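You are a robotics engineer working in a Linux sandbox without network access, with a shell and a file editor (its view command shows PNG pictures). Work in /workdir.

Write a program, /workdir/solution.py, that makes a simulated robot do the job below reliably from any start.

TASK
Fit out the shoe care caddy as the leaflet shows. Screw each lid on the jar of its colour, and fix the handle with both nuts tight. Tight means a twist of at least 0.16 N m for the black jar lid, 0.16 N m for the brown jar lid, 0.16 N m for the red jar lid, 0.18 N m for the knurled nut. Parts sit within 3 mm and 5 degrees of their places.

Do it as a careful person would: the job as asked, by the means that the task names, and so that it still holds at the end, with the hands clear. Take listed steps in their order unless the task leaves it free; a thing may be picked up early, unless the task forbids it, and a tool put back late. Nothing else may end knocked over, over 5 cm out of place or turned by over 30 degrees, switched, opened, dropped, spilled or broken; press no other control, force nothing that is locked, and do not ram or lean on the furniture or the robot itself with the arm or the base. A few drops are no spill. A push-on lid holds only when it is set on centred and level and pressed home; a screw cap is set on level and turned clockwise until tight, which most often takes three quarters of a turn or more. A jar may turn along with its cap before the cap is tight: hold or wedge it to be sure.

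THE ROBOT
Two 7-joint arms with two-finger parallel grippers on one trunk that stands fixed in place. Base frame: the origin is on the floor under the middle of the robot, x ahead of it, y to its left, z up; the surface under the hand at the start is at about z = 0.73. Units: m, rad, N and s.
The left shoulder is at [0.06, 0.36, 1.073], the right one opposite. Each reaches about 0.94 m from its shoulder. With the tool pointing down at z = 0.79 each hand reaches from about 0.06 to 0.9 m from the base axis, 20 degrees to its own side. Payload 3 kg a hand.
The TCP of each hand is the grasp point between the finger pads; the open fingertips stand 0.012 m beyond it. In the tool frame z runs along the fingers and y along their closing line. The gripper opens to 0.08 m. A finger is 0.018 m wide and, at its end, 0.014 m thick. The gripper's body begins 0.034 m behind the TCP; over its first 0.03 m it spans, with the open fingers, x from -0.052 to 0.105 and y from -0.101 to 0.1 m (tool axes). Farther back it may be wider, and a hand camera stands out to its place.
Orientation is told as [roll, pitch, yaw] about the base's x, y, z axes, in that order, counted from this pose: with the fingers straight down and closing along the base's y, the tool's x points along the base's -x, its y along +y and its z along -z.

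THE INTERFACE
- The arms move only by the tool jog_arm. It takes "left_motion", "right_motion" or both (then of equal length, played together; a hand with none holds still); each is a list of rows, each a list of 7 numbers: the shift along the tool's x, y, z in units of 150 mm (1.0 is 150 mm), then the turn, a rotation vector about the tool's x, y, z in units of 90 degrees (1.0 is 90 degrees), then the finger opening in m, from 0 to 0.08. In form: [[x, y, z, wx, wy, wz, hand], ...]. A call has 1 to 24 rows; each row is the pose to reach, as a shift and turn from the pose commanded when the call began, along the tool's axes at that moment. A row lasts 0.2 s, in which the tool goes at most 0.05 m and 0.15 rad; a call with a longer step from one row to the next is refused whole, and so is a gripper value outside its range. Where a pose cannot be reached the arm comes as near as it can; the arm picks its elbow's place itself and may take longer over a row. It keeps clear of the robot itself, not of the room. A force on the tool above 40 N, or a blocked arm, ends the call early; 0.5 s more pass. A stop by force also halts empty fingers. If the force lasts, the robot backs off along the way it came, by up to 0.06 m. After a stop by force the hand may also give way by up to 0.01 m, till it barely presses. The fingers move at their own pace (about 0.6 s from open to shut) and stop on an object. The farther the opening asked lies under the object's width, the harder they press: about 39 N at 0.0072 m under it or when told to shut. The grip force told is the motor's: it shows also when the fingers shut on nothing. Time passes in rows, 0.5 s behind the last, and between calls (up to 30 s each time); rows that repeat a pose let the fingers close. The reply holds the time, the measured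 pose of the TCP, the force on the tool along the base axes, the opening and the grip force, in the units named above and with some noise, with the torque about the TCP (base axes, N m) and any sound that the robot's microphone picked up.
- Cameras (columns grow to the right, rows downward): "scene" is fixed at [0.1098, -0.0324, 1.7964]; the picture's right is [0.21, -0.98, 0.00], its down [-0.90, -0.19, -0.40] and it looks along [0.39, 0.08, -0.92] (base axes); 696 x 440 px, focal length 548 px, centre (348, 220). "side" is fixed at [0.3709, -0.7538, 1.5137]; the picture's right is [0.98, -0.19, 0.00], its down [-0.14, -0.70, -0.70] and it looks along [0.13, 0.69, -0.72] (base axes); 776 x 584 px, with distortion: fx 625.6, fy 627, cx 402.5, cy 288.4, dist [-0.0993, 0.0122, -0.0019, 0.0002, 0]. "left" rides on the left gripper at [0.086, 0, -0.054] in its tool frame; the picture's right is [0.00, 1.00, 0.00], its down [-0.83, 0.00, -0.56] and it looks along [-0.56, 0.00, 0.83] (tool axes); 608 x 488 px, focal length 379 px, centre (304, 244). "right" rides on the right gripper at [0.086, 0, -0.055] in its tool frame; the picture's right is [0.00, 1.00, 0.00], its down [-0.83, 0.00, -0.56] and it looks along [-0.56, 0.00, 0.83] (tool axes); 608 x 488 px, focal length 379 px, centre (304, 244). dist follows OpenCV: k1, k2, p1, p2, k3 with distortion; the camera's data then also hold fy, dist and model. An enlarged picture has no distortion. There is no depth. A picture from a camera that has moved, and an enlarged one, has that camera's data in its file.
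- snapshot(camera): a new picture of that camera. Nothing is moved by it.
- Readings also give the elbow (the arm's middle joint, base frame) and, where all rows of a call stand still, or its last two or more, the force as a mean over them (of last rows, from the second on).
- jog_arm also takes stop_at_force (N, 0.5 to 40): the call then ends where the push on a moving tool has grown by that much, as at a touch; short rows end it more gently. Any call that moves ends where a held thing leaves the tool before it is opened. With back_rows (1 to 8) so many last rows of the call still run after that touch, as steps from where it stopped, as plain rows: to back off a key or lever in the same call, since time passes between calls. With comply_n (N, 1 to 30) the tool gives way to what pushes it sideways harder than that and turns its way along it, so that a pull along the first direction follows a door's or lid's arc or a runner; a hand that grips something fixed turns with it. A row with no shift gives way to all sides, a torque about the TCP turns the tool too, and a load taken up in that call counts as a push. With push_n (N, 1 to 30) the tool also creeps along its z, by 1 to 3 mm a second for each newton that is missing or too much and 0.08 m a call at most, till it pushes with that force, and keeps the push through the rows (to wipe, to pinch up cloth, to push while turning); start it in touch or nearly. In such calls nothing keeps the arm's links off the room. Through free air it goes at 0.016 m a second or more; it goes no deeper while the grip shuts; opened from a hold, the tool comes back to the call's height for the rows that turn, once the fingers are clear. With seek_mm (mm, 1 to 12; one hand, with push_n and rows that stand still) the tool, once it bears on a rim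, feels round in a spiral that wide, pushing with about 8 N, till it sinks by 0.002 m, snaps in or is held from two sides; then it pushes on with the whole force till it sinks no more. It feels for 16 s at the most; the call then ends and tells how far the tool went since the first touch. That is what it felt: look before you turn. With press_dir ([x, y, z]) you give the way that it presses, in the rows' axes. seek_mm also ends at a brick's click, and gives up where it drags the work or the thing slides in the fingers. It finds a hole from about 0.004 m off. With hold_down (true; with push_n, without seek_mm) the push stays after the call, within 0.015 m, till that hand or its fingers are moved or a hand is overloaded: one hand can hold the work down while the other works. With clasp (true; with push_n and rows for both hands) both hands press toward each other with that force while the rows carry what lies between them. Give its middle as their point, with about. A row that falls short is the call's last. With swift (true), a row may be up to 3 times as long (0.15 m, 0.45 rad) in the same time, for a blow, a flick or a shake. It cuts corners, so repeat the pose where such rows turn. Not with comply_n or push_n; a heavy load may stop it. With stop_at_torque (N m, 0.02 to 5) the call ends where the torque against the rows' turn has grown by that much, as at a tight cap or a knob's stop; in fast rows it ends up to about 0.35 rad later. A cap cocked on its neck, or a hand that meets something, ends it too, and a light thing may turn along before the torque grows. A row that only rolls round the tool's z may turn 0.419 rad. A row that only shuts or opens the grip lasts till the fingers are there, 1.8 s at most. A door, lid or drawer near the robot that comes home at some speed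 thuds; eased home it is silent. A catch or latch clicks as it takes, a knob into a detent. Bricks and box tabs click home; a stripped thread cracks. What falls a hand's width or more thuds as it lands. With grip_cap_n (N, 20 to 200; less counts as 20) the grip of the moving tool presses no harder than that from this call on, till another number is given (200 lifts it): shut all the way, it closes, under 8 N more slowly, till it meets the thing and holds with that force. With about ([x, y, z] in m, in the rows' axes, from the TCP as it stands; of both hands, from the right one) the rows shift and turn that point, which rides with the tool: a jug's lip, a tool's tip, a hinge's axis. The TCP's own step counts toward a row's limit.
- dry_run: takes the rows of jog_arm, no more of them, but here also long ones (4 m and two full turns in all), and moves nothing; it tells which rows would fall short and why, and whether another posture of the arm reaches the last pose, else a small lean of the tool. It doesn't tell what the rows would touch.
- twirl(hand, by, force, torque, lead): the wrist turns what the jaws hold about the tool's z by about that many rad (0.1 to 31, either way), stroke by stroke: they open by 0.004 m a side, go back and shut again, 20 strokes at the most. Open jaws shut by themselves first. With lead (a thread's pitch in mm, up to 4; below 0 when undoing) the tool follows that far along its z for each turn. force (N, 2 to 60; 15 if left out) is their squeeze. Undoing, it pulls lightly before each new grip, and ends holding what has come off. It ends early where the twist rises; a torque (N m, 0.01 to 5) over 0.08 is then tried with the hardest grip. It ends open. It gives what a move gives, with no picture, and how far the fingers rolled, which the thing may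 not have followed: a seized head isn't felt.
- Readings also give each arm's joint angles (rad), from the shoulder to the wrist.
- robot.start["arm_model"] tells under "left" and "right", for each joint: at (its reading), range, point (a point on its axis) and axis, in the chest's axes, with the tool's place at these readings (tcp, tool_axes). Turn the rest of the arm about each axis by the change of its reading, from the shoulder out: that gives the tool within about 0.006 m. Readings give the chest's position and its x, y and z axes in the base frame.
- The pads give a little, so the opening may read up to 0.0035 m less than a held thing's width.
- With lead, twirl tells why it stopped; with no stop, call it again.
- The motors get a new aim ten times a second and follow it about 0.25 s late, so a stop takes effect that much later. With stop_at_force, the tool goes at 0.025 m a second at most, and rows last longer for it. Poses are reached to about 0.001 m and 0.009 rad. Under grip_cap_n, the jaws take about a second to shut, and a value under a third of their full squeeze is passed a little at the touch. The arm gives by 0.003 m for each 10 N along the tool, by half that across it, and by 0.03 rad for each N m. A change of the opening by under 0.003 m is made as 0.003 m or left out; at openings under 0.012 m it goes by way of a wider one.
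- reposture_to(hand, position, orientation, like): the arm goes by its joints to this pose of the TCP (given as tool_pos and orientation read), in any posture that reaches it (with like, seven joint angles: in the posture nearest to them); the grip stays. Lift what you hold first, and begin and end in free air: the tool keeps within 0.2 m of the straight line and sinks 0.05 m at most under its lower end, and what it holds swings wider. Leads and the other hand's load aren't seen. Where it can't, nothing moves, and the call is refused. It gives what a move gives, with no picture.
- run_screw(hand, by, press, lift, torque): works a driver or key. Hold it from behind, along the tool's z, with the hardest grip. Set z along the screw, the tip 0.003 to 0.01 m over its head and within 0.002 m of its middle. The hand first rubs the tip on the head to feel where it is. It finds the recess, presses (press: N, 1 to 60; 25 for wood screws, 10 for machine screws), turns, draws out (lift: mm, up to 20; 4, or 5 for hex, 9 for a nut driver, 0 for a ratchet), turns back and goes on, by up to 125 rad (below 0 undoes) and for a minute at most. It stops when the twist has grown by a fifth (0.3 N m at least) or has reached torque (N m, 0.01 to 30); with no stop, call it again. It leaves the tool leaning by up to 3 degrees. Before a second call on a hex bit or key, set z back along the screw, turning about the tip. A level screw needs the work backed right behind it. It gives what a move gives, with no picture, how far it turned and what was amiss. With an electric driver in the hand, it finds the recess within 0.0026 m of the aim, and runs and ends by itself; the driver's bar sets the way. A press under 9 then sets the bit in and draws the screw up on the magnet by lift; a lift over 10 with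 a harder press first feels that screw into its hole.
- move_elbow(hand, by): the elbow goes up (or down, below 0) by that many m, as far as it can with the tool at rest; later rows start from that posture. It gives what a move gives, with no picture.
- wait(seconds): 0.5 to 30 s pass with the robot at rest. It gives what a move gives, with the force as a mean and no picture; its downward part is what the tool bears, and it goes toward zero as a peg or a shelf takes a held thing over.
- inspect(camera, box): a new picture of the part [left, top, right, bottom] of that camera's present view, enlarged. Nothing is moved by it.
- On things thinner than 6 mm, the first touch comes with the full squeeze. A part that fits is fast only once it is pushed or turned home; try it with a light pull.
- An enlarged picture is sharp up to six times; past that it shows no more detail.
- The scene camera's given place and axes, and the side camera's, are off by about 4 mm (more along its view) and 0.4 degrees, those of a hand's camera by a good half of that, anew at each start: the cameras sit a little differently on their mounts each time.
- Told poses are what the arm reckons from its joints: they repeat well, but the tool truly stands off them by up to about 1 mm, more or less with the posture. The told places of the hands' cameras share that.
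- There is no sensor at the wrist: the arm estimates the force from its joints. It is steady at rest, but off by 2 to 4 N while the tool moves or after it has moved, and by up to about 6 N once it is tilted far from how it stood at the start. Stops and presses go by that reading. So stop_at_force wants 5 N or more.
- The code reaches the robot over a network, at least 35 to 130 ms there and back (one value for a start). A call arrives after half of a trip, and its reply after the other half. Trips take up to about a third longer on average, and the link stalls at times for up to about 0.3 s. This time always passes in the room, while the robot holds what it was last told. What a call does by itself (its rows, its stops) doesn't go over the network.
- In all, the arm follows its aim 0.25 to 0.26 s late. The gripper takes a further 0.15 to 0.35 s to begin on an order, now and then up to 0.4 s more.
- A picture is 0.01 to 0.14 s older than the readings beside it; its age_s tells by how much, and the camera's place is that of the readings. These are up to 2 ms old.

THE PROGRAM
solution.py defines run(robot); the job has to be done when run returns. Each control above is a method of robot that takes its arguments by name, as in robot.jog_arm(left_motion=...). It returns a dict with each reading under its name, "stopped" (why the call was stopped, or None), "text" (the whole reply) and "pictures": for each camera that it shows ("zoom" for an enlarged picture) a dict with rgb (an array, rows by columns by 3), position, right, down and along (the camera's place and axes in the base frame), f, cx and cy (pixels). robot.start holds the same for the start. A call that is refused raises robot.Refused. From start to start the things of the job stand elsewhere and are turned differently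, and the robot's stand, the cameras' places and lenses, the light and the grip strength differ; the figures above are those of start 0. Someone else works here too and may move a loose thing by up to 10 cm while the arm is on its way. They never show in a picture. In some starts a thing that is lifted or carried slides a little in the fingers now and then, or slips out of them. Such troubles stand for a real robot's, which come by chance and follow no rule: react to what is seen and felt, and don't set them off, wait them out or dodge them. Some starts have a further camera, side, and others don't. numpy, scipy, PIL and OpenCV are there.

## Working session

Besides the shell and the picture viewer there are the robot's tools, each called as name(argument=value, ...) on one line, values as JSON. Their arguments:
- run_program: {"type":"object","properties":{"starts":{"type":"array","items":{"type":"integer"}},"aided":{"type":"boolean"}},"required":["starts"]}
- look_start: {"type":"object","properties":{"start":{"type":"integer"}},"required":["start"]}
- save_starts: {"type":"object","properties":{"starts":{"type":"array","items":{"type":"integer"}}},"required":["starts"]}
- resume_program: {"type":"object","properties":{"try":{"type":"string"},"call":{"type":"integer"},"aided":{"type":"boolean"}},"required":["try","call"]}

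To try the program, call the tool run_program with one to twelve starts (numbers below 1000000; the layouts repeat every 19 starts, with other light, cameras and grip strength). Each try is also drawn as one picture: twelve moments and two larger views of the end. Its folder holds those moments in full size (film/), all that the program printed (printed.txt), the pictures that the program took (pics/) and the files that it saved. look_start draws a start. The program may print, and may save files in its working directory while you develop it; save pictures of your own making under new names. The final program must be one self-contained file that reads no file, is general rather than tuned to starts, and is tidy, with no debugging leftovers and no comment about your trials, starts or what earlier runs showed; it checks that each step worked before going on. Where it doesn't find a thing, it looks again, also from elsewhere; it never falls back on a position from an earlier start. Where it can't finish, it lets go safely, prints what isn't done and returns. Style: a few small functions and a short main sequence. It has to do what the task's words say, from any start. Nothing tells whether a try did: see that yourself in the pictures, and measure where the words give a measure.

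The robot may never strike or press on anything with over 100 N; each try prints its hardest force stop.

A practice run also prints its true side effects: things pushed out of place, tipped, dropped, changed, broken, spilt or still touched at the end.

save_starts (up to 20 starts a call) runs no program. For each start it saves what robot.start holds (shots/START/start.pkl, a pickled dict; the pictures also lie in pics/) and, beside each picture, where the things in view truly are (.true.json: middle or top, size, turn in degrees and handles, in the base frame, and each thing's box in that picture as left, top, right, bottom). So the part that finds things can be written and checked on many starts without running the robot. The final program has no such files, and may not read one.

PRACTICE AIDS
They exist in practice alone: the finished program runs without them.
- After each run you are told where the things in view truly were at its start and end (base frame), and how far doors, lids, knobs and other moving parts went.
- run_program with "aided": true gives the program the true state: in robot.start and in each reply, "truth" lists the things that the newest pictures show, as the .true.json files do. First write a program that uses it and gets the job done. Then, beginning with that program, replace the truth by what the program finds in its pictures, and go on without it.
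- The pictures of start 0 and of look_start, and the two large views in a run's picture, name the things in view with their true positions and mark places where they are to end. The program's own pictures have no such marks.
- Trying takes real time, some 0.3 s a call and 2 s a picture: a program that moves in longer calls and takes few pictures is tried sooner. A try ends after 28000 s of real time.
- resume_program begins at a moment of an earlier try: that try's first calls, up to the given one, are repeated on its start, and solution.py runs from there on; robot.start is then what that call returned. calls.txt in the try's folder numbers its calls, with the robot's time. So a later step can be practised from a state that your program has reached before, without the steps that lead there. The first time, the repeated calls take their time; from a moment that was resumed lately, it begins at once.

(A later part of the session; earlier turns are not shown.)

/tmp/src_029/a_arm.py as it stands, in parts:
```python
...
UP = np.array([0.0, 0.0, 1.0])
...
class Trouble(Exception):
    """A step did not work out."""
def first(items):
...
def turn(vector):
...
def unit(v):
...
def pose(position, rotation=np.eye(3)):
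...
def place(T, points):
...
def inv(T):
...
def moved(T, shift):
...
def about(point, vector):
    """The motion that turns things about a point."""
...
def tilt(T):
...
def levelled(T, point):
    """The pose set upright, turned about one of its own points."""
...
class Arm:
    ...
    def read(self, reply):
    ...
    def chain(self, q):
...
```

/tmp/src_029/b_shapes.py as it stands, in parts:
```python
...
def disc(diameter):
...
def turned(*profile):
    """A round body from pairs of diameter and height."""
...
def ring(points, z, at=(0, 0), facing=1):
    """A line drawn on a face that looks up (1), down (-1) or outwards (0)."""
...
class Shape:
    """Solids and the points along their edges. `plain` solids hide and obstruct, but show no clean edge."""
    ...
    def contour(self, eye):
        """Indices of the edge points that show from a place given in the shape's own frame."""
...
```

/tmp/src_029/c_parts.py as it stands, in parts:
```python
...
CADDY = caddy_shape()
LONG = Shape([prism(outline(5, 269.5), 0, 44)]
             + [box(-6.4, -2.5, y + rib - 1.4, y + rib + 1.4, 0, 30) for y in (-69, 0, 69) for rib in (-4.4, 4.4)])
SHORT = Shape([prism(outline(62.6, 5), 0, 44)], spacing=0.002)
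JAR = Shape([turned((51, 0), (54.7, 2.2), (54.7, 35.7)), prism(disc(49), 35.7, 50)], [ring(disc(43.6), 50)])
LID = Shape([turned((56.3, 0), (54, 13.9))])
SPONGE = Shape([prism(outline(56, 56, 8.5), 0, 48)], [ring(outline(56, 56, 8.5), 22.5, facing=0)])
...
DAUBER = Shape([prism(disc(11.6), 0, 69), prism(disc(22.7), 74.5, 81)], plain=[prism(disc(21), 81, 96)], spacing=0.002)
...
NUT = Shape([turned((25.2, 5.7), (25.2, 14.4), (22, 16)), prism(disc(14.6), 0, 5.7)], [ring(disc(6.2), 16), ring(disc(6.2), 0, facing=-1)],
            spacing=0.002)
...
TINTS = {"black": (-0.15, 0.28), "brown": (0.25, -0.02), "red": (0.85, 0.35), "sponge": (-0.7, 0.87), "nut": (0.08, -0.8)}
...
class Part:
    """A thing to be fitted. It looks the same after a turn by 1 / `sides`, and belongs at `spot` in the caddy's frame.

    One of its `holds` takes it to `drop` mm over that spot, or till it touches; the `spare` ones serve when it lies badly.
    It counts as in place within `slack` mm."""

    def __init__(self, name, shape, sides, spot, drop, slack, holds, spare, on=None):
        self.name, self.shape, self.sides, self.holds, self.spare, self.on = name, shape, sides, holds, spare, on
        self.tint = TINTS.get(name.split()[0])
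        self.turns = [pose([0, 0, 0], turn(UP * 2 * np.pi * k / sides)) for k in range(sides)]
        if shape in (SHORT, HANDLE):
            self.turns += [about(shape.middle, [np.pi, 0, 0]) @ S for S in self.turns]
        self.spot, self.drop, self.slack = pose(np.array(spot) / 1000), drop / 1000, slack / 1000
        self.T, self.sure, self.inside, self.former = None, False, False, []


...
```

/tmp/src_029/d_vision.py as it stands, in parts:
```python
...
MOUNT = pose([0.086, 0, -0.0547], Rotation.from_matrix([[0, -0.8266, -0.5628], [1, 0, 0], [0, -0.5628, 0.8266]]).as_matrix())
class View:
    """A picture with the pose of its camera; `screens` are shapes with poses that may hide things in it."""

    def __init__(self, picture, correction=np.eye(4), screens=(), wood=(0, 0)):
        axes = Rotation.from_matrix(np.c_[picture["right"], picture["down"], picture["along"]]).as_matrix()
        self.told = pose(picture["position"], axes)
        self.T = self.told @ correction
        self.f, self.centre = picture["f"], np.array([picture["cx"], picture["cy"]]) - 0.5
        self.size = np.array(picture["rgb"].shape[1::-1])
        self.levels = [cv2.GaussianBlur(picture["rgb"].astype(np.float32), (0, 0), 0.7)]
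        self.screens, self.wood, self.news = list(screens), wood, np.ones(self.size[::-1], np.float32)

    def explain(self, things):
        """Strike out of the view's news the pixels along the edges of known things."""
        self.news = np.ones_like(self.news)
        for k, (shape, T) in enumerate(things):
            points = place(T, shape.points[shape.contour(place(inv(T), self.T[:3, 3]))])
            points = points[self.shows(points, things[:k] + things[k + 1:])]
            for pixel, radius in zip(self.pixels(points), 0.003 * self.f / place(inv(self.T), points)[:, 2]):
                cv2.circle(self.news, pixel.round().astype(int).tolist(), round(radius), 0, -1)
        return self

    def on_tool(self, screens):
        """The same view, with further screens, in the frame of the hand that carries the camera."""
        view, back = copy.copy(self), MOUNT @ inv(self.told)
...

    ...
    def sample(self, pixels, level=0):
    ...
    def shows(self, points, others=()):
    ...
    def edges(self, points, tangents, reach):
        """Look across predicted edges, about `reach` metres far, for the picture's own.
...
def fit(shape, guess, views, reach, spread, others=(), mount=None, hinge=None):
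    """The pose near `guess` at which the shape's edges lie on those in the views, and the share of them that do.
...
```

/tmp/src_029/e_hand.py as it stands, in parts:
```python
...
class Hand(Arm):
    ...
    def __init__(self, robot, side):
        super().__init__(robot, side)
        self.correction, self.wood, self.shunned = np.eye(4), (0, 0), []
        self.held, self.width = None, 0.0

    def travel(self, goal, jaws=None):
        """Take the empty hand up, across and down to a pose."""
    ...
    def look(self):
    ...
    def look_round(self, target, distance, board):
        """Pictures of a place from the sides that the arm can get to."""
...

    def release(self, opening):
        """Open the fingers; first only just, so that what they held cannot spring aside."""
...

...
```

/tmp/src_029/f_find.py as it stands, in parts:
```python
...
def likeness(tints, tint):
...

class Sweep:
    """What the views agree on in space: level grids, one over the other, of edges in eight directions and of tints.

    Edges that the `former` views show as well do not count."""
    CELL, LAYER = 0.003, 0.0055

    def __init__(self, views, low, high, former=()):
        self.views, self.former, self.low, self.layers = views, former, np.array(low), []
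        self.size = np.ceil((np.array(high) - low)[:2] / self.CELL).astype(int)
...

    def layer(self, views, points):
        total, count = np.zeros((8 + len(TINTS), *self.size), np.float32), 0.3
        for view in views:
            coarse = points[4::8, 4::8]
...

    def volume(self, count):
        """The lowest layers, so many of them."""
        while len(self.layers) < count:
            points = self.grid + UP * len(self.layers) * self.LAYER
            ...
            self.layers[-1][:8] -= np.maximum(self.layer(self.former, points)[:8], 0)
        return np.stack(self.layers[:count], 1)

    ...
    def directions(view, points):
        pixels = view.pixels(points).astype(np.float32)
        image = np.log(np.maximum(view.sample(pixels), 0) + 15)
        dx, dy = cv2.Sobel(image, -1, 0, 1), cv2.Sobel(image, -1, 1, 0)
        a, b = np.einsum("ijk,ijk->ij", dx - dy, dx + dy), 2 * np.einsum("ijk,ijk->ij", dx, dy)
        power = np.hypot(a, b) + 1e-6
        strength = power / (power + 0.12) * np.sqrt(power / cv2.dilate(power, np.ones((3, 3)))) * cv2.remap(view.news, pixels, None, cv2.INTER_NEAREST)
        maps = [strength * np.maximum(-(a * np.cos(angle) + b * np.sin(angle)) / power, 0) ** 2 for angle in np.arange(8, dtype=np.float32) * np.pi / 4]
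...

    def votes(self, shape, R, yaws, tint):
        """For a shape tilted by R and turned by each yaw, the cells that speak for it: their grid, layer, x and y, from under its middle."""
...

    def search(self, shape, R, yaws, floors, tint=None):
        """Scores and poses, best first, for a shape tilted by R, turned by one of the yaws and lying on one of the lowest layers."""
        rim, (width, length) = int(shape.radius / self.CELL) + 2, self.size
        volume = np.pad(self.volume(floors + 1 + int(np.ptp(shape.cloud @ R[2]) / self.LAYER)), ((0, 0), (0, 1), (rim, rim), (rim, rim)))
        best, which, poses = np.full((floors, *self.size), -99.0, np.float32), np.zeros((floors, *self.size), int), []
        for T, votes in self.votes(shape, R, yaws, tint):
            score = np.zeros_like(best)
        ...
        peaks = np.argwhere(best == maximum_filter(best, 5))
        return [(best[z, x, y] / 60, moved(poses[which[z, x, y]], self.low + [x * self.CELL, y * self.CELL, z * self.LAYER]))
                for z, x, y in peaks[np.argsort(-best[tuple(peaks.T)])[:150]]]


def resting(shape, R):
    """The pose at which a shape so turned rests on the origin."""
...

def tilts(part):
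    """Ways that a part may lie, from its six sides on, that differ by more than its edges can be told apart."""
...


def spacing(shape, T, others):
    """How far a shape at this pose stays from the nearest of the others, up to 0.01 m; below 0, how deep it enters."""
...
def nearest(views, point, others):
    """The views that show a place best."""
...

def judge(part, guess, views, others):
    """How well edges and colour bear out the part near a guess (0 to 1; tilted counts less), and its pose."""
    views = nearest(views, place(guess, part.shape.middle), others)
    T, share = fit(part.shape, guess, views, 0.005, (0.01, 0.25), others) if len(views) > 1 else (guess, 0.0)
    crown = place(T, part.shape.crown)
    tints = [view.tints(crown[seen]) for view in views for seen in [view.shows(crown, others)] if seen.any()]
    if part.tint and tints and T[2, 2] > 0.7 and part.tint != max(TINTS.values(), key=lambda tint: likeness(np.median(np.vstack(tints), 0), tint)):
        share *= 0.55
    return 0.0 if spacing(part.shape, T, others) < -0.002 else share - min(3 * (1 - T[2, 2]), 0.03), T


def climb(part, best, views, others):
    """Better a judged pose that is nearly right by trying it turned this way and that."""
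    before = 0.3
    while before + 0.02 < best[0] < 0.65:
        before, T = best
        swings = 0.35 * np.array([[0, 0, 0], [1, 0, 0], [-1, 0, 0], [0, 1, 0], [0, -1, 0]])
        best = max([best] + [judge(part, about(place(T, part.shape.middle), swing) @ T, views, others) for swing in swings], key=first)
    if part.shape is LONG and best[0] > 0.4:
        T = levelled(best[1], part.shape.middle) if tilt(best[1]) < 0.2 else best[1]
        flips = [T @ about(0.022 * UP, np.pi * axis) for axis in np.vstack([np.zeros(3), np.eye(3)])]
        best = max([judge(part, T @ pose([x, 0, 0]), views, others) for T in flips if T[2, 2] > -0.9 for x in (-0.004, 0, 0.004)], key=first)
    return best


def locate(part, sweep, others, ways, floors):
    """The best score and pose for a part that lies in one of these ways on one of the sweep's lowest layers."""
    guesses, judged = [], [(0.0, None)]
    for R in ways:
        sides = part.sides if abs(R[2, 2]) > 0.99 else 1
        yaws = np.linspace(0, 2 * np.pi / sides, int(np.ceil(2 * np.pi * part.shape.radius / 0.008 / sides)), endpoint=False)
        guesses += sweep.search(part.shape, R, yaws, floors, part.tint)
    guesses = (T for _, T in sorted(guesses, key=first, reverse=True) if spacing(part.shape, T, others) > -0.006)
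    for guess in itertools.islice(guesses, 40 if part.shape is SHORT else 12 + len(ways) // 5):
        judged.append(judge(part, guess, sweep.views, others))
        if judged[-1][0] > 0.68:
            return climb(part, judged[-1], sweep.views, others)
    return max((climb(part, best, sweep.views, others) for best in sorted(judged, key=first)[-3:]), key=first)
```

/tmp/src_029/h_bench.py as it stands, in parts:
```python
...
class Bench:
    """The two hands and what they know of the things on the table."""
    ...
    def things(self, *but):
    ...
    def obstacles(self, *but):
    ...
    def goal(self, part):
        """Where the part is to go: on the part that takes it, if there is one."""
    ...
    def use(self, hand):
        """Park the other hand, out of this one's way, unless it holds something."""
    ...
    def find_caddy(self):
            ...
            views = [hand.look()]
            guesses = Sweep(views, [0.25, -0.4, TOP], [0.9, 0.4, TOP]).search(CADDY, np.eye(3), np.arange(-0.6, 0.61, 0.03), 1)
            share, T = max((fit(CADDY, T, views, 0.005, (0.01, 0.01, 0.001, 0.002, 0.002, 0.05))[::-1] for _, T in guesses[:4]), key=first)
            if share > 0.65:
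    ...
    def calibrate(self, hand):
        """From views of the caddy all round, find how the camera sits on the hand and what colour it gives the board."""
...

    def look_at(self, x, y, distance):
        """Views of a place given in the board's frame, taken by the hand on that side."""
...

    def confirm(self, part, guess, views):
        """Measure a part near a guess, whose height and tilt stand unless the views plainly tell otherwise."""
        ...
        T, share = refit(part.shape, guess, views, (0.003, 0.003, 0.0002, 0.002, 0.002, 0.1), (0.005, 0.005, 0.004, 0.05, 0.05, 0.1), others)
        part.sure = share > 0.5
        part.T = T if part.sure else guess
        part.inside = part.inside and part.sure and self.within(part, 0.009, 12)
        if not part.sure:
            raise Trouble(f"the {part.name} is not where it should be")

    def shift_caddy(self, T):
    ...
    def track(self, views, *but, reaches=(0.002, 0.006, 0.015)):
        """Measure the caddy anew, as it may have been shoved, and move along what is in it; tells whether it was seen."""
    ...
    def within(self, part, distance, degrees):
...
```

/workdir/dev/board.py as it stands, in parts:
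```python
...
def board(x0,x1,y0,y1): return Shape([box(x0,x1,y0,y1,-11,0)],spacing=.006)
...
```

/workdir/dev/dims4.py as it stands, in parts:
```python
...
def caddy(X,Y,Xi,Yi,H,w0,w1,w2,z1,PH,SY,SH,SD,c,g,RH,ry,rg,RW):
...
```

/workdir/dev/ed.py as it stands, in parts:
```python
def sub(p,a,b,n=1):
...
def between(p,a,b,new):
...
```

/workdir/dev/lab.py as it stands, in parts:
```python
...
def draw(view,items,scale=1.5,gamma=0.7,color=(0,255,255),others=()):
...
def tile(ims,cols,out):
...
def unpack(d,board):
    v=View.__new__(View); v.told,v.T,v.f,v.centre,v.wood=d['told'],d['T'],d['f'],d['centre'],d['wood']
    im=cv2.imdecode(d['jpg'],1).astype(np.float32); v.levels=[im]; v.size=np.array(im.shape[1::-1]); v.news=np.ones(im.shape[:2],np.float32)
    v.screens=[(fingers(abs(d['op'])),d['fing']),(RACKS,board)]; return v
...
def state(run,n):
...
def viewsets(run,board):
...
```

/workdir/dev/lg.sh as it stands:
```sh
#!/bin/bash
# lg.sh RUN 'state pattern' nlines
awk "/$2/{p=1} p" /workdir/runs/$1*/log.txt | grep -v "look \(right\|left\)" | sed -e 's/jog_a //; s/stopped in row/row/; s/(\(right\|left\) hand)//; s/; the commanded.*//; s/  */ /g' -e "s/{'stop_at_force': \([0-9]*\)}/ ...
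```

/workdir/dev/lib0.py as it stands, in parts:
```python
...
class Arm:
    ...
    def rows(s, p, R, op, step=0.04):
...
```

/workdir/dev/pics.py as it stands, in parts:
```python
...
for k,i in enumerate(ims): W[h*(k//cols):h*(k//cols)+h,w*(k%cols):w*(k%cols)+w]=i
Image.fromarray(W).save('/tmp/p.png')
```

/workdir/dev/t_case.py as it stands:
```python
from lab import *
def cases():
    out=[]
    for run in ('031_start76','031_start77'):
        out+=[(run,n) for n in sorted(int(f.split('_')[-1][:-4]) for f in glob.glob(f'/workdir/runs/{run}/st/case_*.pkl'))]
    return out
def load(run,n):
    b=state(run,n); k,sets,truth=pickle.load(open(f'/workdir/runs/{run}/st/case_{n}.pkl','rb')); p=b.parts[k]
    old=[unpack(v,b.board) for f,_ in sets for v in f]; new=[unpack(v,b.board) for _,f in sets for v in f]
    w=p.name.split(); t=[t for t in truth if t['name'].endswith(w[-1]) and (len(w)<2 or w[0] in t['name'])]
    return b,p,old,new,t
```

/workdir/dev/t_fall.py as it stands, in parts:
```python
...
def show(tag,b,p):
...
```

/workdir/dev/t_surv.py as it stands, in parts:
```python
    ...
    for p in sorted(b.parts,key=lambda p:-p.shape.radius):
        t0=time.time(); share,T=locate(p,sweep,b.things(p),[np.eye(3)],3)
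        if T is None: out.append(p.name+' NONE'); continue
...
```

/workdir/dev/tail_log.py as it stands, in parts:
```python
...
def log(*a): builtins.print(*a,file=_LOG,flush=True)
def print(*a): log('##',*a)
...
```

```bash
cd /workdir; python3 - <<'E'
import re,glob,collections,numpy as np
D=collections.defaultdict(list)
for f in sorted(glob.glob('runs/02[89]*/log.txt')+glob.glob('runs/03[01]*/log.txt')):
    L=open(f).read().split('\n'); mode=None
    for i,l in enumerate(L):
        if l.startswith('=='): mode='take'
        m=re.match(r'   fit (\w+) n=2 r=6 share=([\d.]+)',l); m2=re.match(r'   fit (\w+) n=2 r=6 share=([\d.]+)',L[i+1]) if m else None
        if m and m2 and m[1]!='CADDY':
            D[m[1],mode].append(max(float(m[2]),float(m2[2]))); mode='after'
for k in sorted(D): print(k,len(D[k]),sorted(D[k])[:9],np.median(D[k]))
E
dev/lg.sh 031_start76 'STATE.*long' 24 150
```

```text
('BLOCK', 'after') 5 [0.93, 0.97, 0.97, 0.98, 0.99] 0.97
('BLOCK', 'take') 7 [0.91, 0.92, 0.94, 0.94, 0.95, 0.96, 0.97] 0.94
('BRUSH', 'after') 4 [0.87, 0.89, 0.95, 0.97] 0.9199999999999999
('BRUSH', 'take') 6 [0.88, 0.9, 0.91, 0.92, 0.95, 0.95] 0.915
('DAUBER', 'after') 20 [0.39, 0.82, 0.82, 0.82, 0.82, 0.83, 0.84, 0.84, 0.84] 0.845
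('DAUBER', 'take') 23 [0.54, 0.57, 0.57, 0.61, 0.63, 0.63, 0.63, 0.63, 0.64] 0.68
('HANDLE', 'after') 5 [0.87, 0.88, 0.89, 0.9, 0.91] 0.89
('HANDLE', 'take') 7 [0.9, 0.92, 0.92, 0.93, 0.93, 0.93, 0.96] 0.93
('JAR', 'after') 20 [0.82, 0.82, 0.82, 0.83, 0.84, 0.86, 0.86, 0.86, 0.87] 0.875
('JAR', 'take') 29 [0.49, 0.56, 0.76, 0.81, 0.82, 0.82, 0.82, 0.82, 0.83] 0.86
('LID', 'after') 29 [0.74, 0.74, 0.76, 0.79, 0.79, 0.82, 0.82, 0.83, 0.83] 0.83
('LID', 'take') 25 [0.21, 0.25, 0.79, 0.81, 0.82, 0.83, 0.83, 0.84, 0.85] 0.87
('LONG', 'after') 10 [0.8, 0.83, 0.87, 0.87, 0.88, 0.88, 0.89, 0.9, 0.9] 0.88
('LONG', 'take') 11 [0.77, 0.8, 0.82, 0.82, 0.83, 0.84, 0.85, 0.85, 0.86] 0.84
('NUT', 'after') 14 [0.8, 0.8, 0.82, 0.85, 0.86, 0.86, 0.86, 0.88, 0.88] 0.87
('NUT', 'take') 17 [0.41, 0.76, 0.78, 0.81, 0.83, 0.85, 0.85, 0.86, 0.86] 0.86
('SHORT', 'after') 23 [0.86, 0.88, 0.89, 0.91, 0.91, 0.91, 0.92, 0.92, 0.93] 0.94
('SHORT', 'take') 44 [0.19, 0.2, 0.26, 0.39, 0.51, 0.55, 0.58, 0.66, 0.7] 0.85
('SPONGE', 'after') 8 [0.8, 0.86, 0.87, 0.87, 0.89, 0.91, 0.93, 0.94] 0.88
('SPONGE', 'take') 7 [0.72, 0.74, 0.74, 0.76, 0.76, 0.76, 0.79] 0.76
STATE 70 long divider
== long divider left insert cost=1.6 hold=0.00 w=0.005 take [ -124. -0. 43. -8. 3. -1568.] put [ 4. 0. 50. -2. -1. -1563.] 0s
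 #71 l t=122 [ 547. 318.4 1058.9] [-0. 0.1 -2.4] F [ 2 -1 -1] op=19.4 
 #72 repos l t=125 [444.6 -9.3 969.7] [-0. -0. -1.57] F [ 2 0 -1] op=19.4 
 #73 l t=126 [443.4 -7.5 904.9] [-0.01 -0. -1.57] F [2 0 0] op=19.4 
 #75 l t=127 [444.6 -8.2 844.2] [-0.01 -0. -1.57] F [ 2 -1 0] op=19.4 
 fit LONG n=2 r=6 share=0.83 [-1.3 0.4 0.1 -0.1 0.1 5.2]
 fit LONG n=2 r=6 share=0.84 [-1.2 0.7 1.3 -0.3 -1.9 5. ]
 #77 l t=128 [443.1 -9.1 809.2] [ 0. 0. -1.56] F [ 2 -1 1] op=19.4 
 #78 l t=130 [442. -8.6 782.9] [-0. 0. -1.56] F [ 0 -1 0] op=19.4 sf8 
 #79 l t=132 [442.2 -8.7 783.3] [-0. 0. -1.56] F [ 2 -1 0] op=4.6 
 fit LONG n=1 r=2 share=0.85 [ 0.4 -0.7 -0.2 -0.2 2.2 -2.6]
 fit LONG n=1 r=6 share=0.87 [ 0.6 -0.6 -2.1 -5.1 0.5 -1.6]
 #81 l t=136 [572.8 -9. 920.3] [-0. -0. -1.32] F [ 0 0 -2] op=4.6 
 #83 l t=138 [571.9 -8.6 830.3] [-0. -0. -1.31] F [ 2 -1 -2] op=4.6 
 fit LONG n=1 r=2 share=0.80 [ 0.2 -0. -0.2 0.3 1.4 -4. ]
 fit LONG n=1 r=6 share=0.86 [ 0.1 0. -2.7 -3.6 -10. -3.1]
 fit CADDY n=2 r=2 share=0.83 [-0.5 -0.2 0. 0.5 -0.9 -0.1]
 #85 l t=139 [571.7 -9.4 830.3] [-0. -0. -1.32] F [ 2 -1 -1] op=4.6 
 #86 l t=140 [571.1 -9. 830.4] [ 0. -0. -1.57] F [0 0 0] op=4.6 
 #87 l t=141 [572.5 -9.6 829.5] [-0. -0. -1.57] F [2 2 0] op=4.6 
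 #88 l t=142 [571.2 -9.4 830.3] [-0. -0. -1.57] F [ 1 0 -1] op=4.6 
 #89 l t=144 [571.5 -9.2 816.5] [ 0. -0.01 -1.58] F [ 1 1 -1] op=4.6 sf10 row 5 : TOUCH
 #90 l t=161 [575.2 -7. 815.7] [ 0. -0.01 -1.6 ] F [-2 2 7] op=4.6 {'push_n': 10, 'seek_mm': 3} 
```

```bash
cd /workdir/dev; cat > /tmp/e.py <<'E'
from ed import *
# --- vision
sub('d_vision.py','''        self.screens, self.wood, self.news = list(screens), wood, np.ones(self.size[::-1], np.float32)
''','''        self.screens, self.wood, self.former = list(screens), wood, None
''')
between('d_vision.py','    def explain(self','    def on_tool','')
sub('d_vision.py','''`screens` are shapes with poses that may hide things in it."""''','''`screens` are shapes with poses that may hide things in it.

    `former` is an earlier view from the same pose, if there is one."""''')
# --- sweep
sub('f_find.py','''of edges in eight directions and of tints.

    Edges that the `former` views show as well do not count."""''','''of edges in eight directions and of tints."""''')
sub('f_find.py','''    def __init__(self, views, low, high, former=()):
        self.views, self.former, self.low, self.layers = views, former, np.array(low), []''','''    def __init__(self, views, low, high):
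        self.views, self.low, self.layers = views, np.array(low), []''')
sub('f_find.py','''    def layer(self, views, points):
        total, count = np.zeros((8 + len(TINTS), *self.size), np.float32), 0.3
        for view in views:''','''    def layer(self, points):
        total, count = np.zeros((8 + len(TINTS), *self.size), np.float32), 0.3
        for view in self.views:''')
between('f_find.py','        while len(self.layers) < count','        return np.stack','''        self.layers += [self.layer(self.grid + UP * k * self.LAYER) for k in range(len(self.layers), count)]
''')
sub('f_find.py','''        pixels = view.pixels(points).astype(np.float32)
        image = np.log(np.maximum(view.sample(pixels), 0) + 15)
        dx, dy = cv2.Sobel(image, -1, 0, 1), cv2.Sobel(image, -1, 1, 0)
        a, b = np.einsum("ijk,ijk->ij", dx - dy, dx + dy), 2 * np.einsum("ijk,ijk->ij", dx, dy)
''','''        a, b = grain(view.sample(view.pixels(points)))
''')
sub('f_find.py',''' * cv2.remap(view.news, pixels, None, cv2.INTER_NEAREST)''','')
sub('f_find.py','''class Sweep:''','''def grain(image):
    """For each pixel a vector as long as its squared contrast, at twice the angle of its gradient from the first axis."""
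    image = np.log(np.maximum(image, 0) + 15)
    first_axis, second_axis = cv2.Sobel(image, -1, 0, 1), cv2.Sobel(image, -1, 1, 0)
    return np.sum(first_axis ** 2 - second_axis ** 2, 2), 2 * np.sum(first_axis * second_axis, 2)


class Sweep:''')
between('f_find.py','    def votes(self','        rim, (width','''    def votes(self, shape, yaws, tint):
        """For an upright shape turned by each yaw, the cells that speak for it: their grid, layer, x and y, from under its middle."""
        index = shape.contour(shape.middle + UP)
        index = index[np.abs(shape.tangents[index, 2]) < 0.6]
        index = index[np.linspace(0, len(index) - 1, 60).astype(int)]
        points, tangents = np.vstack([shape.points[index], np.repeat(shape.crown, 2 * bool(tint), 0)]), shape.tangents[index]
        for yaw in yaws:
            T = resting(shape, turn(UP * yaw))
            grids = np.round((np.arctan2(tangents[:, 1], tangents[:, 0]) + yaw) * 8 / np.pi) % 8
            grids = np.r_[grids, [8 + list(TINTS.values()).index(tint) for _ in points[len(index):]]]
            yield T, np.c_[grids, np.round(place(T, points) / [self.CELL, self.CELL, self.LAYER])[:, [2, 0, 1]]].astype(int)

    def search(self, shape, yaws, floors, tint=None):
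        """Poses, best first, for an upright shape turned by one of the yaws and standing on one of the lowest layers."""
''')
sub('f_find.py','int(np.ptp(shape.cloud @ R[2]) / self.LAYER)','int(shape.high[2] / self.LAYER)')
sub('f_find.py','self.votes(shape, R, yaws, tint)','self.votes(shape, yaws, tint)')
sub('f_find.py','''[(best[z, x, y] / 60, moved(poses[which[z, x, y]], self.low + [x * self.CELL, y * self.CELL, z * self.LAYER]))''','''[moved(poses[which[z, x, y]], self.low + [x * self.CELL, y * self.CELL, z * self.LAYER])''')
between('f_find.py','def tilts(part)','def spacing','')
between('f_find.py','def judge(part',None,'''def judge(part, guess, views, others):
    """How well edges and colour bear out the part near a guess (0 to 1; tilted counts less), and its pose."""
    views = nearest(views, place(guess, part.shape.middle), others)
    T, share = fit(part.shape, guess, views, 0.005, (0.01, 0.25), others) if len(views) > 1 else (guess, 0.0)
    crown = place(T, part.shape.crown)
    facing = [view for view in views if part.shape in (LID, DAUBER) or unit(view.T[:3, 3] - crown[0]) @ T[:3, 2] > 0.4]
    tints = [view.tints(crown[seen]) for view in facing for seen in [view.shows(crown, others)] if seen.any()]
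    if part.tint and tints and part.tint != max(TINTS.values(), key=lambda tint: likeness(np.median(np.vstack(tints), 0), tint)):
        share *= 0.55
    return 0.0 if spacing(part.shape, T, others) < -0.003 else share - min(3 * (1 - T[2, 2]), 0.03), T


def climb(part, best, views, others):
    """Better a judged pose that is nearly right by trying it turned this way and that."""
    before = 0.3
    while before + 0.02 < best[0] < 0.65:
        before, T = best
        swings = 0.35 * np.array([[0, 0, 0], [1, 0, 0], [-1, 0, 0], [0, 1, 0], [0, -1, 0]])
        best = max([best] + [judge(part, about(place(T, part.shape.middle), swing) @ T, views, others) for swing in swings], key=first)
    if part.shape is LONG and best[0] > 0.4:
        T = levelled(best[1], part.shape.middle) if tilt(best[1]) < 0.2 else best[1]
        flips = [T @ about(0.022 * UP, np.pi * axis) for axis in np.vstack([np.zeros(3), np.eye(3)])]
        best = max([judge(part, T @ pose([x, 0, 0]), views, others) for T in flips for x in (-0.004, 0, 0.004)
                    if T[2, 2] > -0.9], key=first)
    return best


def locate(part, sweep, others):
    """The best score and pose for a part that stands about upright."""
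    yaws = np.linspace(0, 2 * np.pi / part.sides, int(np.ceil(2 * np.pi * part.shape.radius / 0.008 / part.sides)), endpoint=False)
    guesses = (T for T in sweep.search(part.shape, yaws, 3, part.tint) if spacing(part.shape, T, others) > -0.006)
    judged = [(0.0, None)]
    for guess in itertools.islice(guesses, 40 if part.shape is SHORT else 12):
        judged.append(judge(part, guess, sweep.views, others))
        if judged[-1][0] > 0.68:
            return climb(part, judged[-1], sweep.views, others)
    return max((climb(part, best, sweep.views, others) for best in sorted(judged, key=first)[-3:]), key=first)


# ---------------------------------------------------------------- finding what has fallen

def strokes(image):
    """How strong an edge runs through each pixel, for eight directions."""
    a, b = grain(image)
    power, direction = np.sqrt(np.hypot(a, b)), np.round(np.arctan2(-b, a) * 4 / np.pi) % 8
    return np.array([power * (direction == k) for k in range(8)])


def widened(maps, size):
    """Let each direction's map reach to its neighbours, in the picture and in direction."""
    maps = np.maximum(maps, np.maximum(np.roll(maps, 1, 0), np.roll(maps, -1, 0)))
    return np.array([cv2.dilate(one, np.ones((size, size))) for one in maps])


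def expected(view, things):
    """The strokes that the view's former self, the known things and the fingers account for."""
    old = np.zeros((8, *view.size[::-1]), np.float32)
    if view.former:
        corners = place(view.T, 0.12 * np.array([[-1, -1, 3], [1, -1, 3], [1, 1, 3], [-1, 1, 3]]))
        warp = cv2.getPerspectiveTransform(*(np.float32(one.pixels(corners)) for one in (view.former, view)))
        old = strokes(cv2.warpPerspective(view.former.levels[0], warp, view.size.tolist(), borderMode=cv2.BORDER_REPLICATE))
    for k, (shape, T) in enumerate(things):
        index = shape.contour(place(inv(T), view.T[:3, 3]))
        index = index[view.shows(place(T, shape.points[index]), things[:k] + things[k + 1:])]
        for a, b in zip(*(view.pixels(place(T, shape.points[index] + way * shape.tangents[index])) for way in (-0.002, 0.002))):
            cv2.line(old[round(np.arctan2(*(b - a)[::-1]) * 8 / np.pi) % 8], *np.round([a, b]).astype(int).tolist(), 9)
    shape, T = view.screens[0]
    for solid, layer in itertools.product(shape.solids, old):
        cv2.fillConvexPoly(layer, cv2.convexHull(view.pixels(place(T, solid.corners)).round().astype(np.int32)), 9)
    return old


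def news(view, things):
    """For eight directions, how many pixels it is to the nearest sharp edge that was not to be expected."""
    now = strokes(view.levels[0])
    power = now.max(0)
    fresh = now > 0.12 + 1.5 * widened(expected(view, things), 5)
    fresh &= (power > 0.8 * cv2.dilate(power, np.ones((3, 3)))) & (power > 1.5 * cv2.GaussianBlur(power, (0, 0), 3))
    _, labels, stats, _ = cv2.connectedComponentsWithStats(np.uint8(fresh.any(0)))
    maps = np.array([cv2.distanceTransform(1 - one, cv2.DIST_L2, 3) for one in widened(np.uint8(fresh & (stats[labels, 4] > 8)), 1)])
    maps = np.minimum(maps, 99) + np.maximum(4 - np.roll(maps, 4, 0), 0)
    return np.pad(maps[:, 1:-1, 1:-1], ((0, 0), (1, 1), (1, 1)), constant_values=99)


def agreement(shape, R, middles, views, maps, blur):
    """For many turns and places at once, how much of the shape's outline lies within `blur` metres of new edges."""
    index = np.linspace(0, len(shape.points) - 1, min(int(0.4 / blur), len(shape.points))).astype(int)
    total, count = 0, 0
    for view, distances in zip(views, maps):
        M, pixels = np.float32(view.T[:3, :3].T @ R), view.pixels(middles)
        points, tangents, one, other = (M @ np.float32(rows[index].T) for rows in (shape.points - shape.middle, shape.tangents, shape.one, shape.other))
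        points += np.float32(place(inv(view.T), middles))[:, :, None]
        one, other = np.sum(one * points, 1) < 0, np.sum(other * points, 1) < 0
        depth = np.maximum(points[:, 2], 0.1)
        rays = points[:, :2] / depth[:, None]
        along = tangents[:, :2] - rays * tangents[:, 2:]
        x, y = (np.clip(view.centre[k] + 0.5 + view.f * rays[:, k], 0, view.size[k] - 1).astype(int) for k in (0, 1))
        away = distances[np.round(np.arctan2(along[:, 1], along[:, 0]) * (8 / np.pi)).astype(int) % 8, y, x] * depth / view.f
        weight = ((one != other) + 0.5 * (one & other & shape.sharp[index])) * np.hypot(along[:, 0], along[:, 1])
        total += np.sum(weight * np.maximum(1 - away / blur, 0), 1) / (np.sum(weight, 1) + 0.03 * len(index))
        count += np.all((pixels > 0) & (pixels < view.size), 1)
    return total / np.maximum(count, 0.7 * len(views))


def sightings(views, maps, centre, reach, random):
    """Points in space, within reach of a point of the board, that lie on new edges in most views."""
    points, nearest_edges = [], [distances.min(0) for distances in maps]
    for view, distances in zip(views, nearest_edges):
        pixels = np.repeat(np.argwhere(distances < 1)[:, ::-1], 4, 0)
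        rays = np.c_[(pixels - view.centre) / view.f, np.ones(len(pixels))] @ view.T[:3, :3].T
        points.append(view.T[:3, 3] + rays * (centre[2] + random.uniform(-0.011, 0.11, (len(rays), 1)) - view.T[2, 3]) / rays[:, 2:])
    points = np.vstack(points)
    points = points[np.linalg.norm((points - centre)[:, :2], axis=1) < reach]
    near = sum(np.exp(-distances[tuple(np.clip(view.pixels(points), 0, view.size - 1).round().astype(int).T[::-1])] / 2)
               for view, distances in zip(views, nearest_edges))
    return points[np.argsort(-near)[:2000]]


def hunt(shape, views, maps, centre, reach):
    """Scores and poses of every kind that put a shape on the new edges, best first: random ones, bettered by trial."""
    random, half = np.random.default_rng(), shape.high - shape.middle
    points = sightings(views, maps, centre, reach, random)
    if len(points) < 50:
        return []
    R = Rotation.random(20000, random).as_matrix()
    middles = random.choice(points, len(R)) - np.einsum("nij,nj->ni", R, random.choice(shape.points - shape.middle, len(R)))

    def rate(R, middles, blur):
        lowest = middles[:, 2] - (R[:, 2] @ (shape.middle - shape.cloud[::9]).T).max(1) - centre[2]
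        return agreement(shape, R, middles, views, maps, blur) * (lowest > -0.013 - blur) * (lowest < 0.1)

    for count, blur, rounds in ((2000, 0.012, 15), (700, 0.006, 40), (200, 0.003, 70)):
        scores = rate(R, middles, blur)
        R, middles, scores = (rows[np.argsort(-scores)[:count]] for rows in (R, middles, scores))
        for _ in range(rounds):
            steps = blur * random.uniform(0.1, 0.7, (count, 1)) * random.normal(size=(2, count, 3))
            tried = R @ Rotation.from_rotvec(steps[0] / np.sqrt(half @ half - half ** 2)).as_matrix(), middles + 0.7 * steps[1]
            trial = rate(*tried, blur)
            better = trial > scores
            R[better], middles[better], scores[better] = tried[0][better], tried[1][better], trial[better]
    return [(scores[k], pose(middles[k] - R[k] @ shape.middle, R[k])) for k in np.argsort(-scores)]


def distinct(part, guesses):
    """Of scored poses, those that differ from all before them."""
    kept = []
    for score, T in guesses:
        marks = np.array([place(T @ S, [part.shape.low, part.shape.middle, part.shape.high]) for S in part.turns])
        if all(np.abs(marks - other).max((1, 2)).min() > 0.008 for other in kept):
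            kept.append(marks[0])
            yield score, T


def turn_over(part, best, views, others):
    """Try a judged pose on the part's other sides too, as they may look much alike."""
    swings = [[np.pi, 0, 0], [0, np.pi, 0], [0, np.pi / 2, 0], [0, -np.pi / 2, 0]]
    return max([best] + [judge(part, best[1] @ about(part.shape.middle, swing), views, others) for swing in swings], key=first)
''')
# --- parts
sub('c_parts.py','LID = Shape([turned((56.3, 0), (54, 13.9))])','LID = Shape([turned((56.3, 0), (54, 13.9))], [ring(disc(51.5), 0, facing=-1)])')
sub('c_parts.py','''        self.T, self.sure, self.inside, self.former = None, False, False, []''','''        self.T, self.sure, self.inside = None, False, False
        self.proof = 0.5 if shape is DAUBER else 0.62''')
sub('c_parts.py','''    It counts as in place within `slack` mm."""''','''    It counts as in place within `slack` mm, and as seen where more than the share `proof` of its edges show."""''')
# --- hand
sub('e_hand.py','''self.correction, self.wood, self.shunned = np.eye(4), (0, 0), []''','''self.correction, self.wood, self.surveyed, self.shunned = np.eye(4), (0, 0), [], []''')
sub('e_hand.py','''    def release(self''','''    def look_again(self):
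        """The survey's views, taken anew."""
        views = []
        for former in self.surveyed:
            self.travel(former.told @ inv(MOUNT), None if views else 0.08)
            views.append(self.look())
            views[-1].former, views[-1].screens[1:] = former, former.screens[1:]
        return views

    def release(self''')
# --- bench
sub('h_bench.py','''.search(CADDY, np.eye(3), np.arange(-0.6, 0.61, 0.03), 1)''','''.search(CADDY, np.arange(-0.6, 0.61, 0.03), 1)''')
sub('h_bench.py','''for _, T in guesses[:4])''','''for T in guesses[:4])''')
between('h_bench.py','    def look_at(self','    def confirm','''    def on_board(self, part, T):
        """Where the middle of the part at this pose is, as x and y in the board's frame."""
        return place(inv(self.board) @ T, part.shape.middle)[:2]

    def look_at(self, x, y, distance, hand=None):
        """Views of a place given in the board's frame, by the hand on that side unless one is named."""
        target = place(self.board, [np.clip(x, -0.2, 0.06), np.clip(y, -0.4, 0.34), 0])
        return self.use(hand or (self.left if target[1] > 0.02 else self.right)).look_round(target, distance, self.board)

    def sweep(self, views, x=0.0, y=0.0, reach=0.6):
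        return Sweep(views, self.board[:3, 3] + [max(x - reach, -0.3), max(y - reach, -0.65), -0.011],
                     self.board[:3, 3] + [min(x + reach, 0.36), min(y + reach, 0.58), 0])

    def survey(self):
        """Find the caddy, then the parts, large ones first."""
        self.board = self.caddy = self.find_caddy()
        for hand, y in zip(self.hands, (-0.28, 0.28)):
            hand.surveyed = self.calibrate(hand) + self.look_at(-0.07, y, 0.41, hand)
        sweep = self.sweep(self.right.surveyed + self.left.surveyed)
        for part in sorted(self.parts, key=lambda part: -part.shape.radius):
            score, T = locate(part, sweep, self.things(part))
            part.T, part.sure = T if score > 0.4 else None, score > 0.62 and tilt(T) < 0.4

    def spot(self, part, views, guess, reach, *but):
        """The best score and pose for a part, however it may lie, within reach of a guess; `but` are parts of unknown place."""
        others, (x, y) = self.things(part, *but), self.on_board(part, guess)
        apart = self.things(part, part.on, *but)
        found = [judge(part, T, views, apart) for T in (guess, self.goal(part))] + [locate(part, self.sweep(views, x, y, reach), others)]
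        maps = [news(view, others) for view in views]
        for novelty, T in itertools.islice(distinct(part, hunt(part.shape, views, maps, place(self.board, [x, y, 0]), reach)), 12):
            score, T = judge(part, T, views, apart if part.shape is LID else others)
            found.append((score + 0.5 * max(novelty - 0.2, 0) * bool(score), T))
        found = [(score - 0.1 * (spacing(part.shape, T, self.obstacles(part)) > 0.006), T) for score, T in found
                 if score > 0.3 and spacing(part.shape, T, self.obstacles()[:2]) > -0.004]
        if not found:
            return 0.0, guess
        score, T = max(found, key=first)
        best = climb(part, turn_over(part, judge(part, T, views, apart), views, apart), views, apart)
        return max(score, best[0]) if views[0].former else best[0], best[1]

    def strayed(self, part, views):
        """The other loose parts that the views should show where they were, but do not."""
        return [other for other in self.parts if other is not part and other.T is not None and not other.inside
                and len(nearest(views, other.T[:3, 3], self.things())) > 2 and judge(other, other.T, views, self.things(other, part))[0] < 0.5]

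    def leads(self, part):
        """Poses at which a part may be, each with the score that a closer look has to give it."""
        last = self.caddy if part.T is None else part.T
        if part.T is not None:
            yield last, 0.68
        again = (self.use(hand).look_again() for hand in self.hands[::-1 if last[1, 3] > 0.02 else 1])
        anew = (self.look_at(x, y, 0.4) for x in (-0.12, 0.15) for y in (0.3, 0, -0.3))
        for views in itertools.chain(again, anew):
            self.track(views, part)
            score, T = self.spot(part, views, last, 1.0, *self.strayed(part, views))
            if score > 0.45:
                yield T, np.clip(1.2 - score, 0.48, 0.64)

    def search(self, part):
        """Find a part anew, and those next to it that it may have pushed."""
        for guess, enough in self.leads(part):
            views = self.look_at(*self.on_board(part, guess), 0.27)
            self.track(views, part)
            strayed = self.strayed(part, views)
            score, T = self.spot(part, views, guess, part.shape.radius + 0.06, *strayed)
            if score > enough:
                part.T, part.sure = T, True
                part.inside = part.shape not in (LID, NUT) and self.within(part, 0.009, 12)
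                for other in strayed:
                    if np.linalg.norm((other.T - T)[:3, 3]) < 0.15:
                        score, found = self.spot(other, views, other.T, other.shape.radius + 0.05)
                        other.T, other.sure = found if score > 0.5 else other.T, score > 0.68
                return
        raise Trouble(f"the {part.name} is not to be seen")

''')
sub('h_bench.py','''        part.sure = share > 0.5
''','''        part.sure = share > part.proof
''')
sub('h_bench.py','''        if not part.sure:
            raise''','''        if not part.sure:
            part.proof = max(part.proof - 0.06, 0.42)
            raise''')
E
PYTHONPATH=.:$PYTHONPATH python3 /tmp/e.py; sed -i 's/v.news=np.ones(im.shape\[:2\],np.float32)/v.former=None/' lab.py; sed -i 's/,\[np.eye(3)\],3)/)/' t_surv.py
cat > t_spot.py <<'E'
from t_case import *
Bench.goal=lambda self,part: self.caddy@part.spot
C=cases()
for i in map(int,sys.argv[1:]):
    b,p,old,new,t=load(*C[i]); t0=time.time()
    for v,o in zip(new,old): v.former=o
    b.track(new,p); st=b.strayed(p,new); s,T=b.spot(p,new,p.T,1.0,*st)
    e=min([(np.linalg.norm(place(T,p.shape.middle)-x['centre']),x['tilt']) for x in t]+[(.999,-1)])
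    print(i,p.name,f'{time.time()-t0:.0f}s score {s:.2f} err {e[0]*1000:.0f} tilt {np.degrees(tilt(T)):.0f}/{e[1]}',[q.name for q in st],flush=True)
E
export PYTHONPATH=.:$PYTHONPATH OMP_NUM_THREADS=1 OPENBLAS_NUM_THREADS=1; python3 t_spot.py $(seq 0 15) > /tmp/a.txt 2>&1 & python3 t_spot.py $(seq 16 32) > /tmp/b.txt 2>&1; wait; cat /tmp/a.txt /tmp/b.txt
```

```text
Still running in the background as job /tmp/bash_jobs.1000/c916cc07e8c0 (pid 7793).
```

```bash
cat /tmp/a.txt /tmp/b.txt
```

```text
0 short divider 35s score 0.86 err 1 tilt 93/88 []
1 short divider 34s score 1.01 err 0 tilt 89/90 []
2 brown jar 45s score 0.53 err 2 tilt 44/49 []
3 red jar 35s score 0.37 err 999 tilt 148/-1 ['brown lid']
4 black lid 34s score 0.59 err 1 tilt 38/37 ['brown lid']
5 brown lid 17s score 0.82 err 1 tilt 19/18 ['nut']
6 red lid 24s score 0.74 err 999 tilt 36/-1 ['nut', 'nut']
7 sponge 35s score 0.71 err 2 tilt 89/89 []
8 brush 33s score 0.82 err 1 tilt 0/0 []
9 dauber block 42s score 0.68 err 2 tilt 61/62 ['nut']
10 black dauber 42s score 0.53 err 2 tilt 142/142 ['nut']
11 brown dauber 37s score 0.74 err 1 tilt 58/59 []
12 red dauber 34s score 0.76 err 1 tilt 51/52 []
13 handle 21s score 1.02 err 1 tilt 0/0 []
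14 nut 22s score 0.56 err 999 tilt 89/-1 []
15 long divider 46s score 0.91 err 1 tilt 46/47 []
16 short divider 51s score 0.91 err 1 tilt 70/70 []
17 short divider 53s score 0.89 err 1 tilt 113/115 []
18 short divider 47s score 0.38 err 228 tilt 97/115 []
19 black jar 36s score 0.42 err 6 tilt 173/90 ['nut']
20 brown jar 37s score 0.65 err 1 tilt 90/90 ['red lid', 'nut']
21 red jar 42s score 0.62 err 2 tilt 90/90 ['red lid', 'nut']
22 black lid 20s score 0.89 err 2 tilt 0/0 ['red lid', 'nut']
23 brown lid 19s score 0.78 err 2 tilt 1/0 ['red lid', 'nut']
24 red lid 22s score 0.74 err 999 tilt 179/-1 ['brush', 'nut']
25 sponge 33s score 0.79 err 1 tilt 25/26 []
26 brush 39s score 0.76 err 2 tilt 177/180 []
27 dauber block 29s score 0.93 err 2 tilt 90/90 []
28 black dauber 36s score 0.83 err 2 tilt 88/89 []
29 brown dauber 40s score 0.56 err 153 tilt 92/86 ['nut']
30 red dauber 34s score 0.00 err 209 tilt 4/86 []
31 handle 24s score 1.01 err 1 tilt 90/90 []
32 nut 22s score 0.48 err 999 tilt 164/-1 []
```

```bash
cd /workdir/dev; cat > /tmp/t.py <<'E'
from t_case import *
C=cases(); ims=[]
for i in (19,29,30,24):
    b,p,old,new,t=load(*C[i])
    for v,o in zip(new,old): v.former=o
    b.track(new,p); maps=[news(v,b.things(p)) for v in new]
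    if t: m=np.array(t[0]['centre'])
    else: m=place(hunt(p.shape,new,maps,b.board[:3,3],1)[0][1],p.shape.middle)
    ks=sorted([k for k,v in enumerate(new) if v.shows(m[None],b.things(p)[:1])[0]],key=lambda k:np.linalg.norm(new[k].T[:3,3]-m)); print(i,len(ks),(place(inv(b.board),m)*1000).round())
    for k in ks[:3]:
        v=new[k]; u=v.pixels(m); im=draw(v,[],1); 
        if k!=ks[0]: im[maps[k].min(0)<1]=(255,0,255)
        im=np.pad(cv2.resize(im,None,fx=1.5,fy=1.5),((130,130),(130,130),(0,0))); x,y=(u*1.5).astype(int); ims.append(im[y:y+260,x:x+260].copy()); cv2.putText(ims[-1],str(i),(3,18),0,.6,(255,255,0),2)
tile(ims,6,'/tmp/p.png')
# label heights
for i in (20,21):
    b,p,old,new,t=load(*C[i])
    for v,o in zip(new,old): v.former=o
    maps=[news(v,b.things(p)) for v in new]; T=fit(JAR,hunt(JAR,new,maps,b.board[:3,3],1)[0][1],new,.005,(.01,.25))[0]
    v=min([v for v in new if v.shows(T[None,:3,3])[0]],key=lambda v:abs(unit(v.T[:3,3]-T[:3,3])@T[:3,2])); d=v.T[:3,3]-T[:3,3]; d=unit(d-T[:3,2]*(d@T[:3,2]))
    z=np.arange(0,40,.5); P=T[:3,3]+d*.02735+z[:,None]/1000*T[:3,2]; g=v.sample(v.pixels(P))[:,2]; print([(zz,int(x)) for zz,x in zip(z[1:].tolist(),np.diff(g)) if abs(x)>9])
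E
export PYTHONPATH=.:$PYTHONPATH;  python3 /tmp/t.py
```

```text
19 5 [ 19. 255.  28.]
29 6 [118. -31.  -1.]
30 7 [  33. -229.    9.]
24 7 [-126.  245.    2.]
[(2.5, 15), (3.0, 12), (3.5, 14), (5.5, -14), (6.0, -25), (6.5, -28), (7.0, -31), (7.5, -22), (8.0, -18), (32.0, 16), (32.5, 19), (33.0, 33), (33.5, 34), (34.0, 31), (34.5, 15), (36.0, -9), (36.5, -13), (37.0, -11)]
[(1.5, 13), (2.0, 16), (2.5, 28), (3.0, 25), (3.5, 12), (4.0, 26), (4.5, 35), (5.0, 21), (7.5, -23), (8.0, -50), (8.5, -51), (9.0, -31), (9.5, -9), (34.0, 26), (34.5, 52), (35.0, 50), (35.5, 33), (36.0, 11)]
```

View /tmp/p.png

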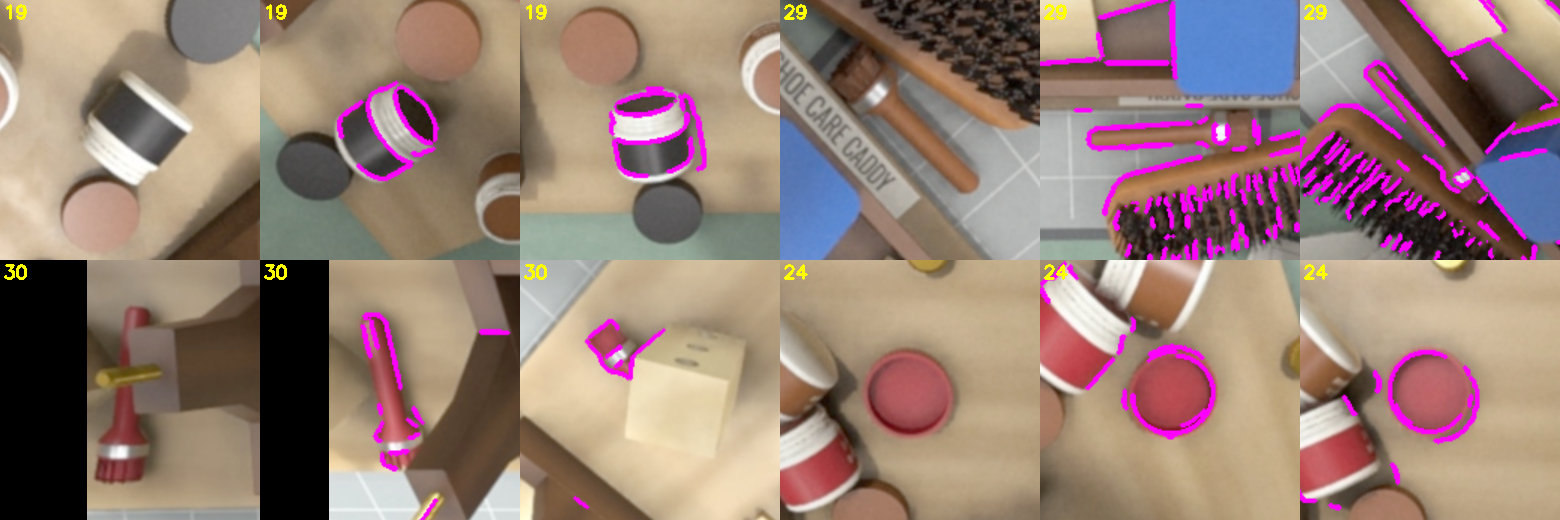

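```bash
cd /workdir/dev; cat > /tmp/t.py <<'E'
from t_case import *
for run in ('029_start57','029_start58'):
    b=state(run,70); vs=[v for n,(at,w) in viewsets(run,b.board).items() if n<=70 for v in w]
    for p in b.parts[4:7]:
        T=p.T; out=[]
        for v in sorted([v for v in vs if v.shows(T[None,:3,3])[0]],key=lambda v:abs(unit(v.T[:3,3]-T[:3,3])@T[:3,2]))[:4]:
            d=v.T[:3,3]-T[:3,3]; d=unit(d-T[:3,2]*(d@T[:3,2])); z=np.arange(0,40,.25); P=T[:3,3]+d*.02735+z[:,None]/1000*T[:3,2]
            if v.shows(P,b.things(p)).all(): g=np.gradient(v.sample(v.pixels(P))[:,2]); out.append((float(z[np.argmin(g[:60])]),float(z[100+np.argmax(g[100:])])))
        print(p.name,out)
E
export PYTHONPATH=.:$PYTHONPATH;  python3 /tmp/t.py
```

```text
black jar [(6.25, 31.75), (6.0, 32.25), (6.5, 32.5)]
brown jar [(4.5, 31.0), (7.75, 32.5), (7.0, 33.25)]
red jar [(9.25, 35.75), (7.5, 36.5)]
black jar [(6.5, 32.75), (6.0, 31.5), (6.5, 31.5)]
brown jar [(5.0, 31.25), (6.75, 33.0), (5.5, 32.75)]
red jar [(5.75, 31.75), (4.75, 31.0), (6.75, 32.5), (6.5, 32.0)]
```

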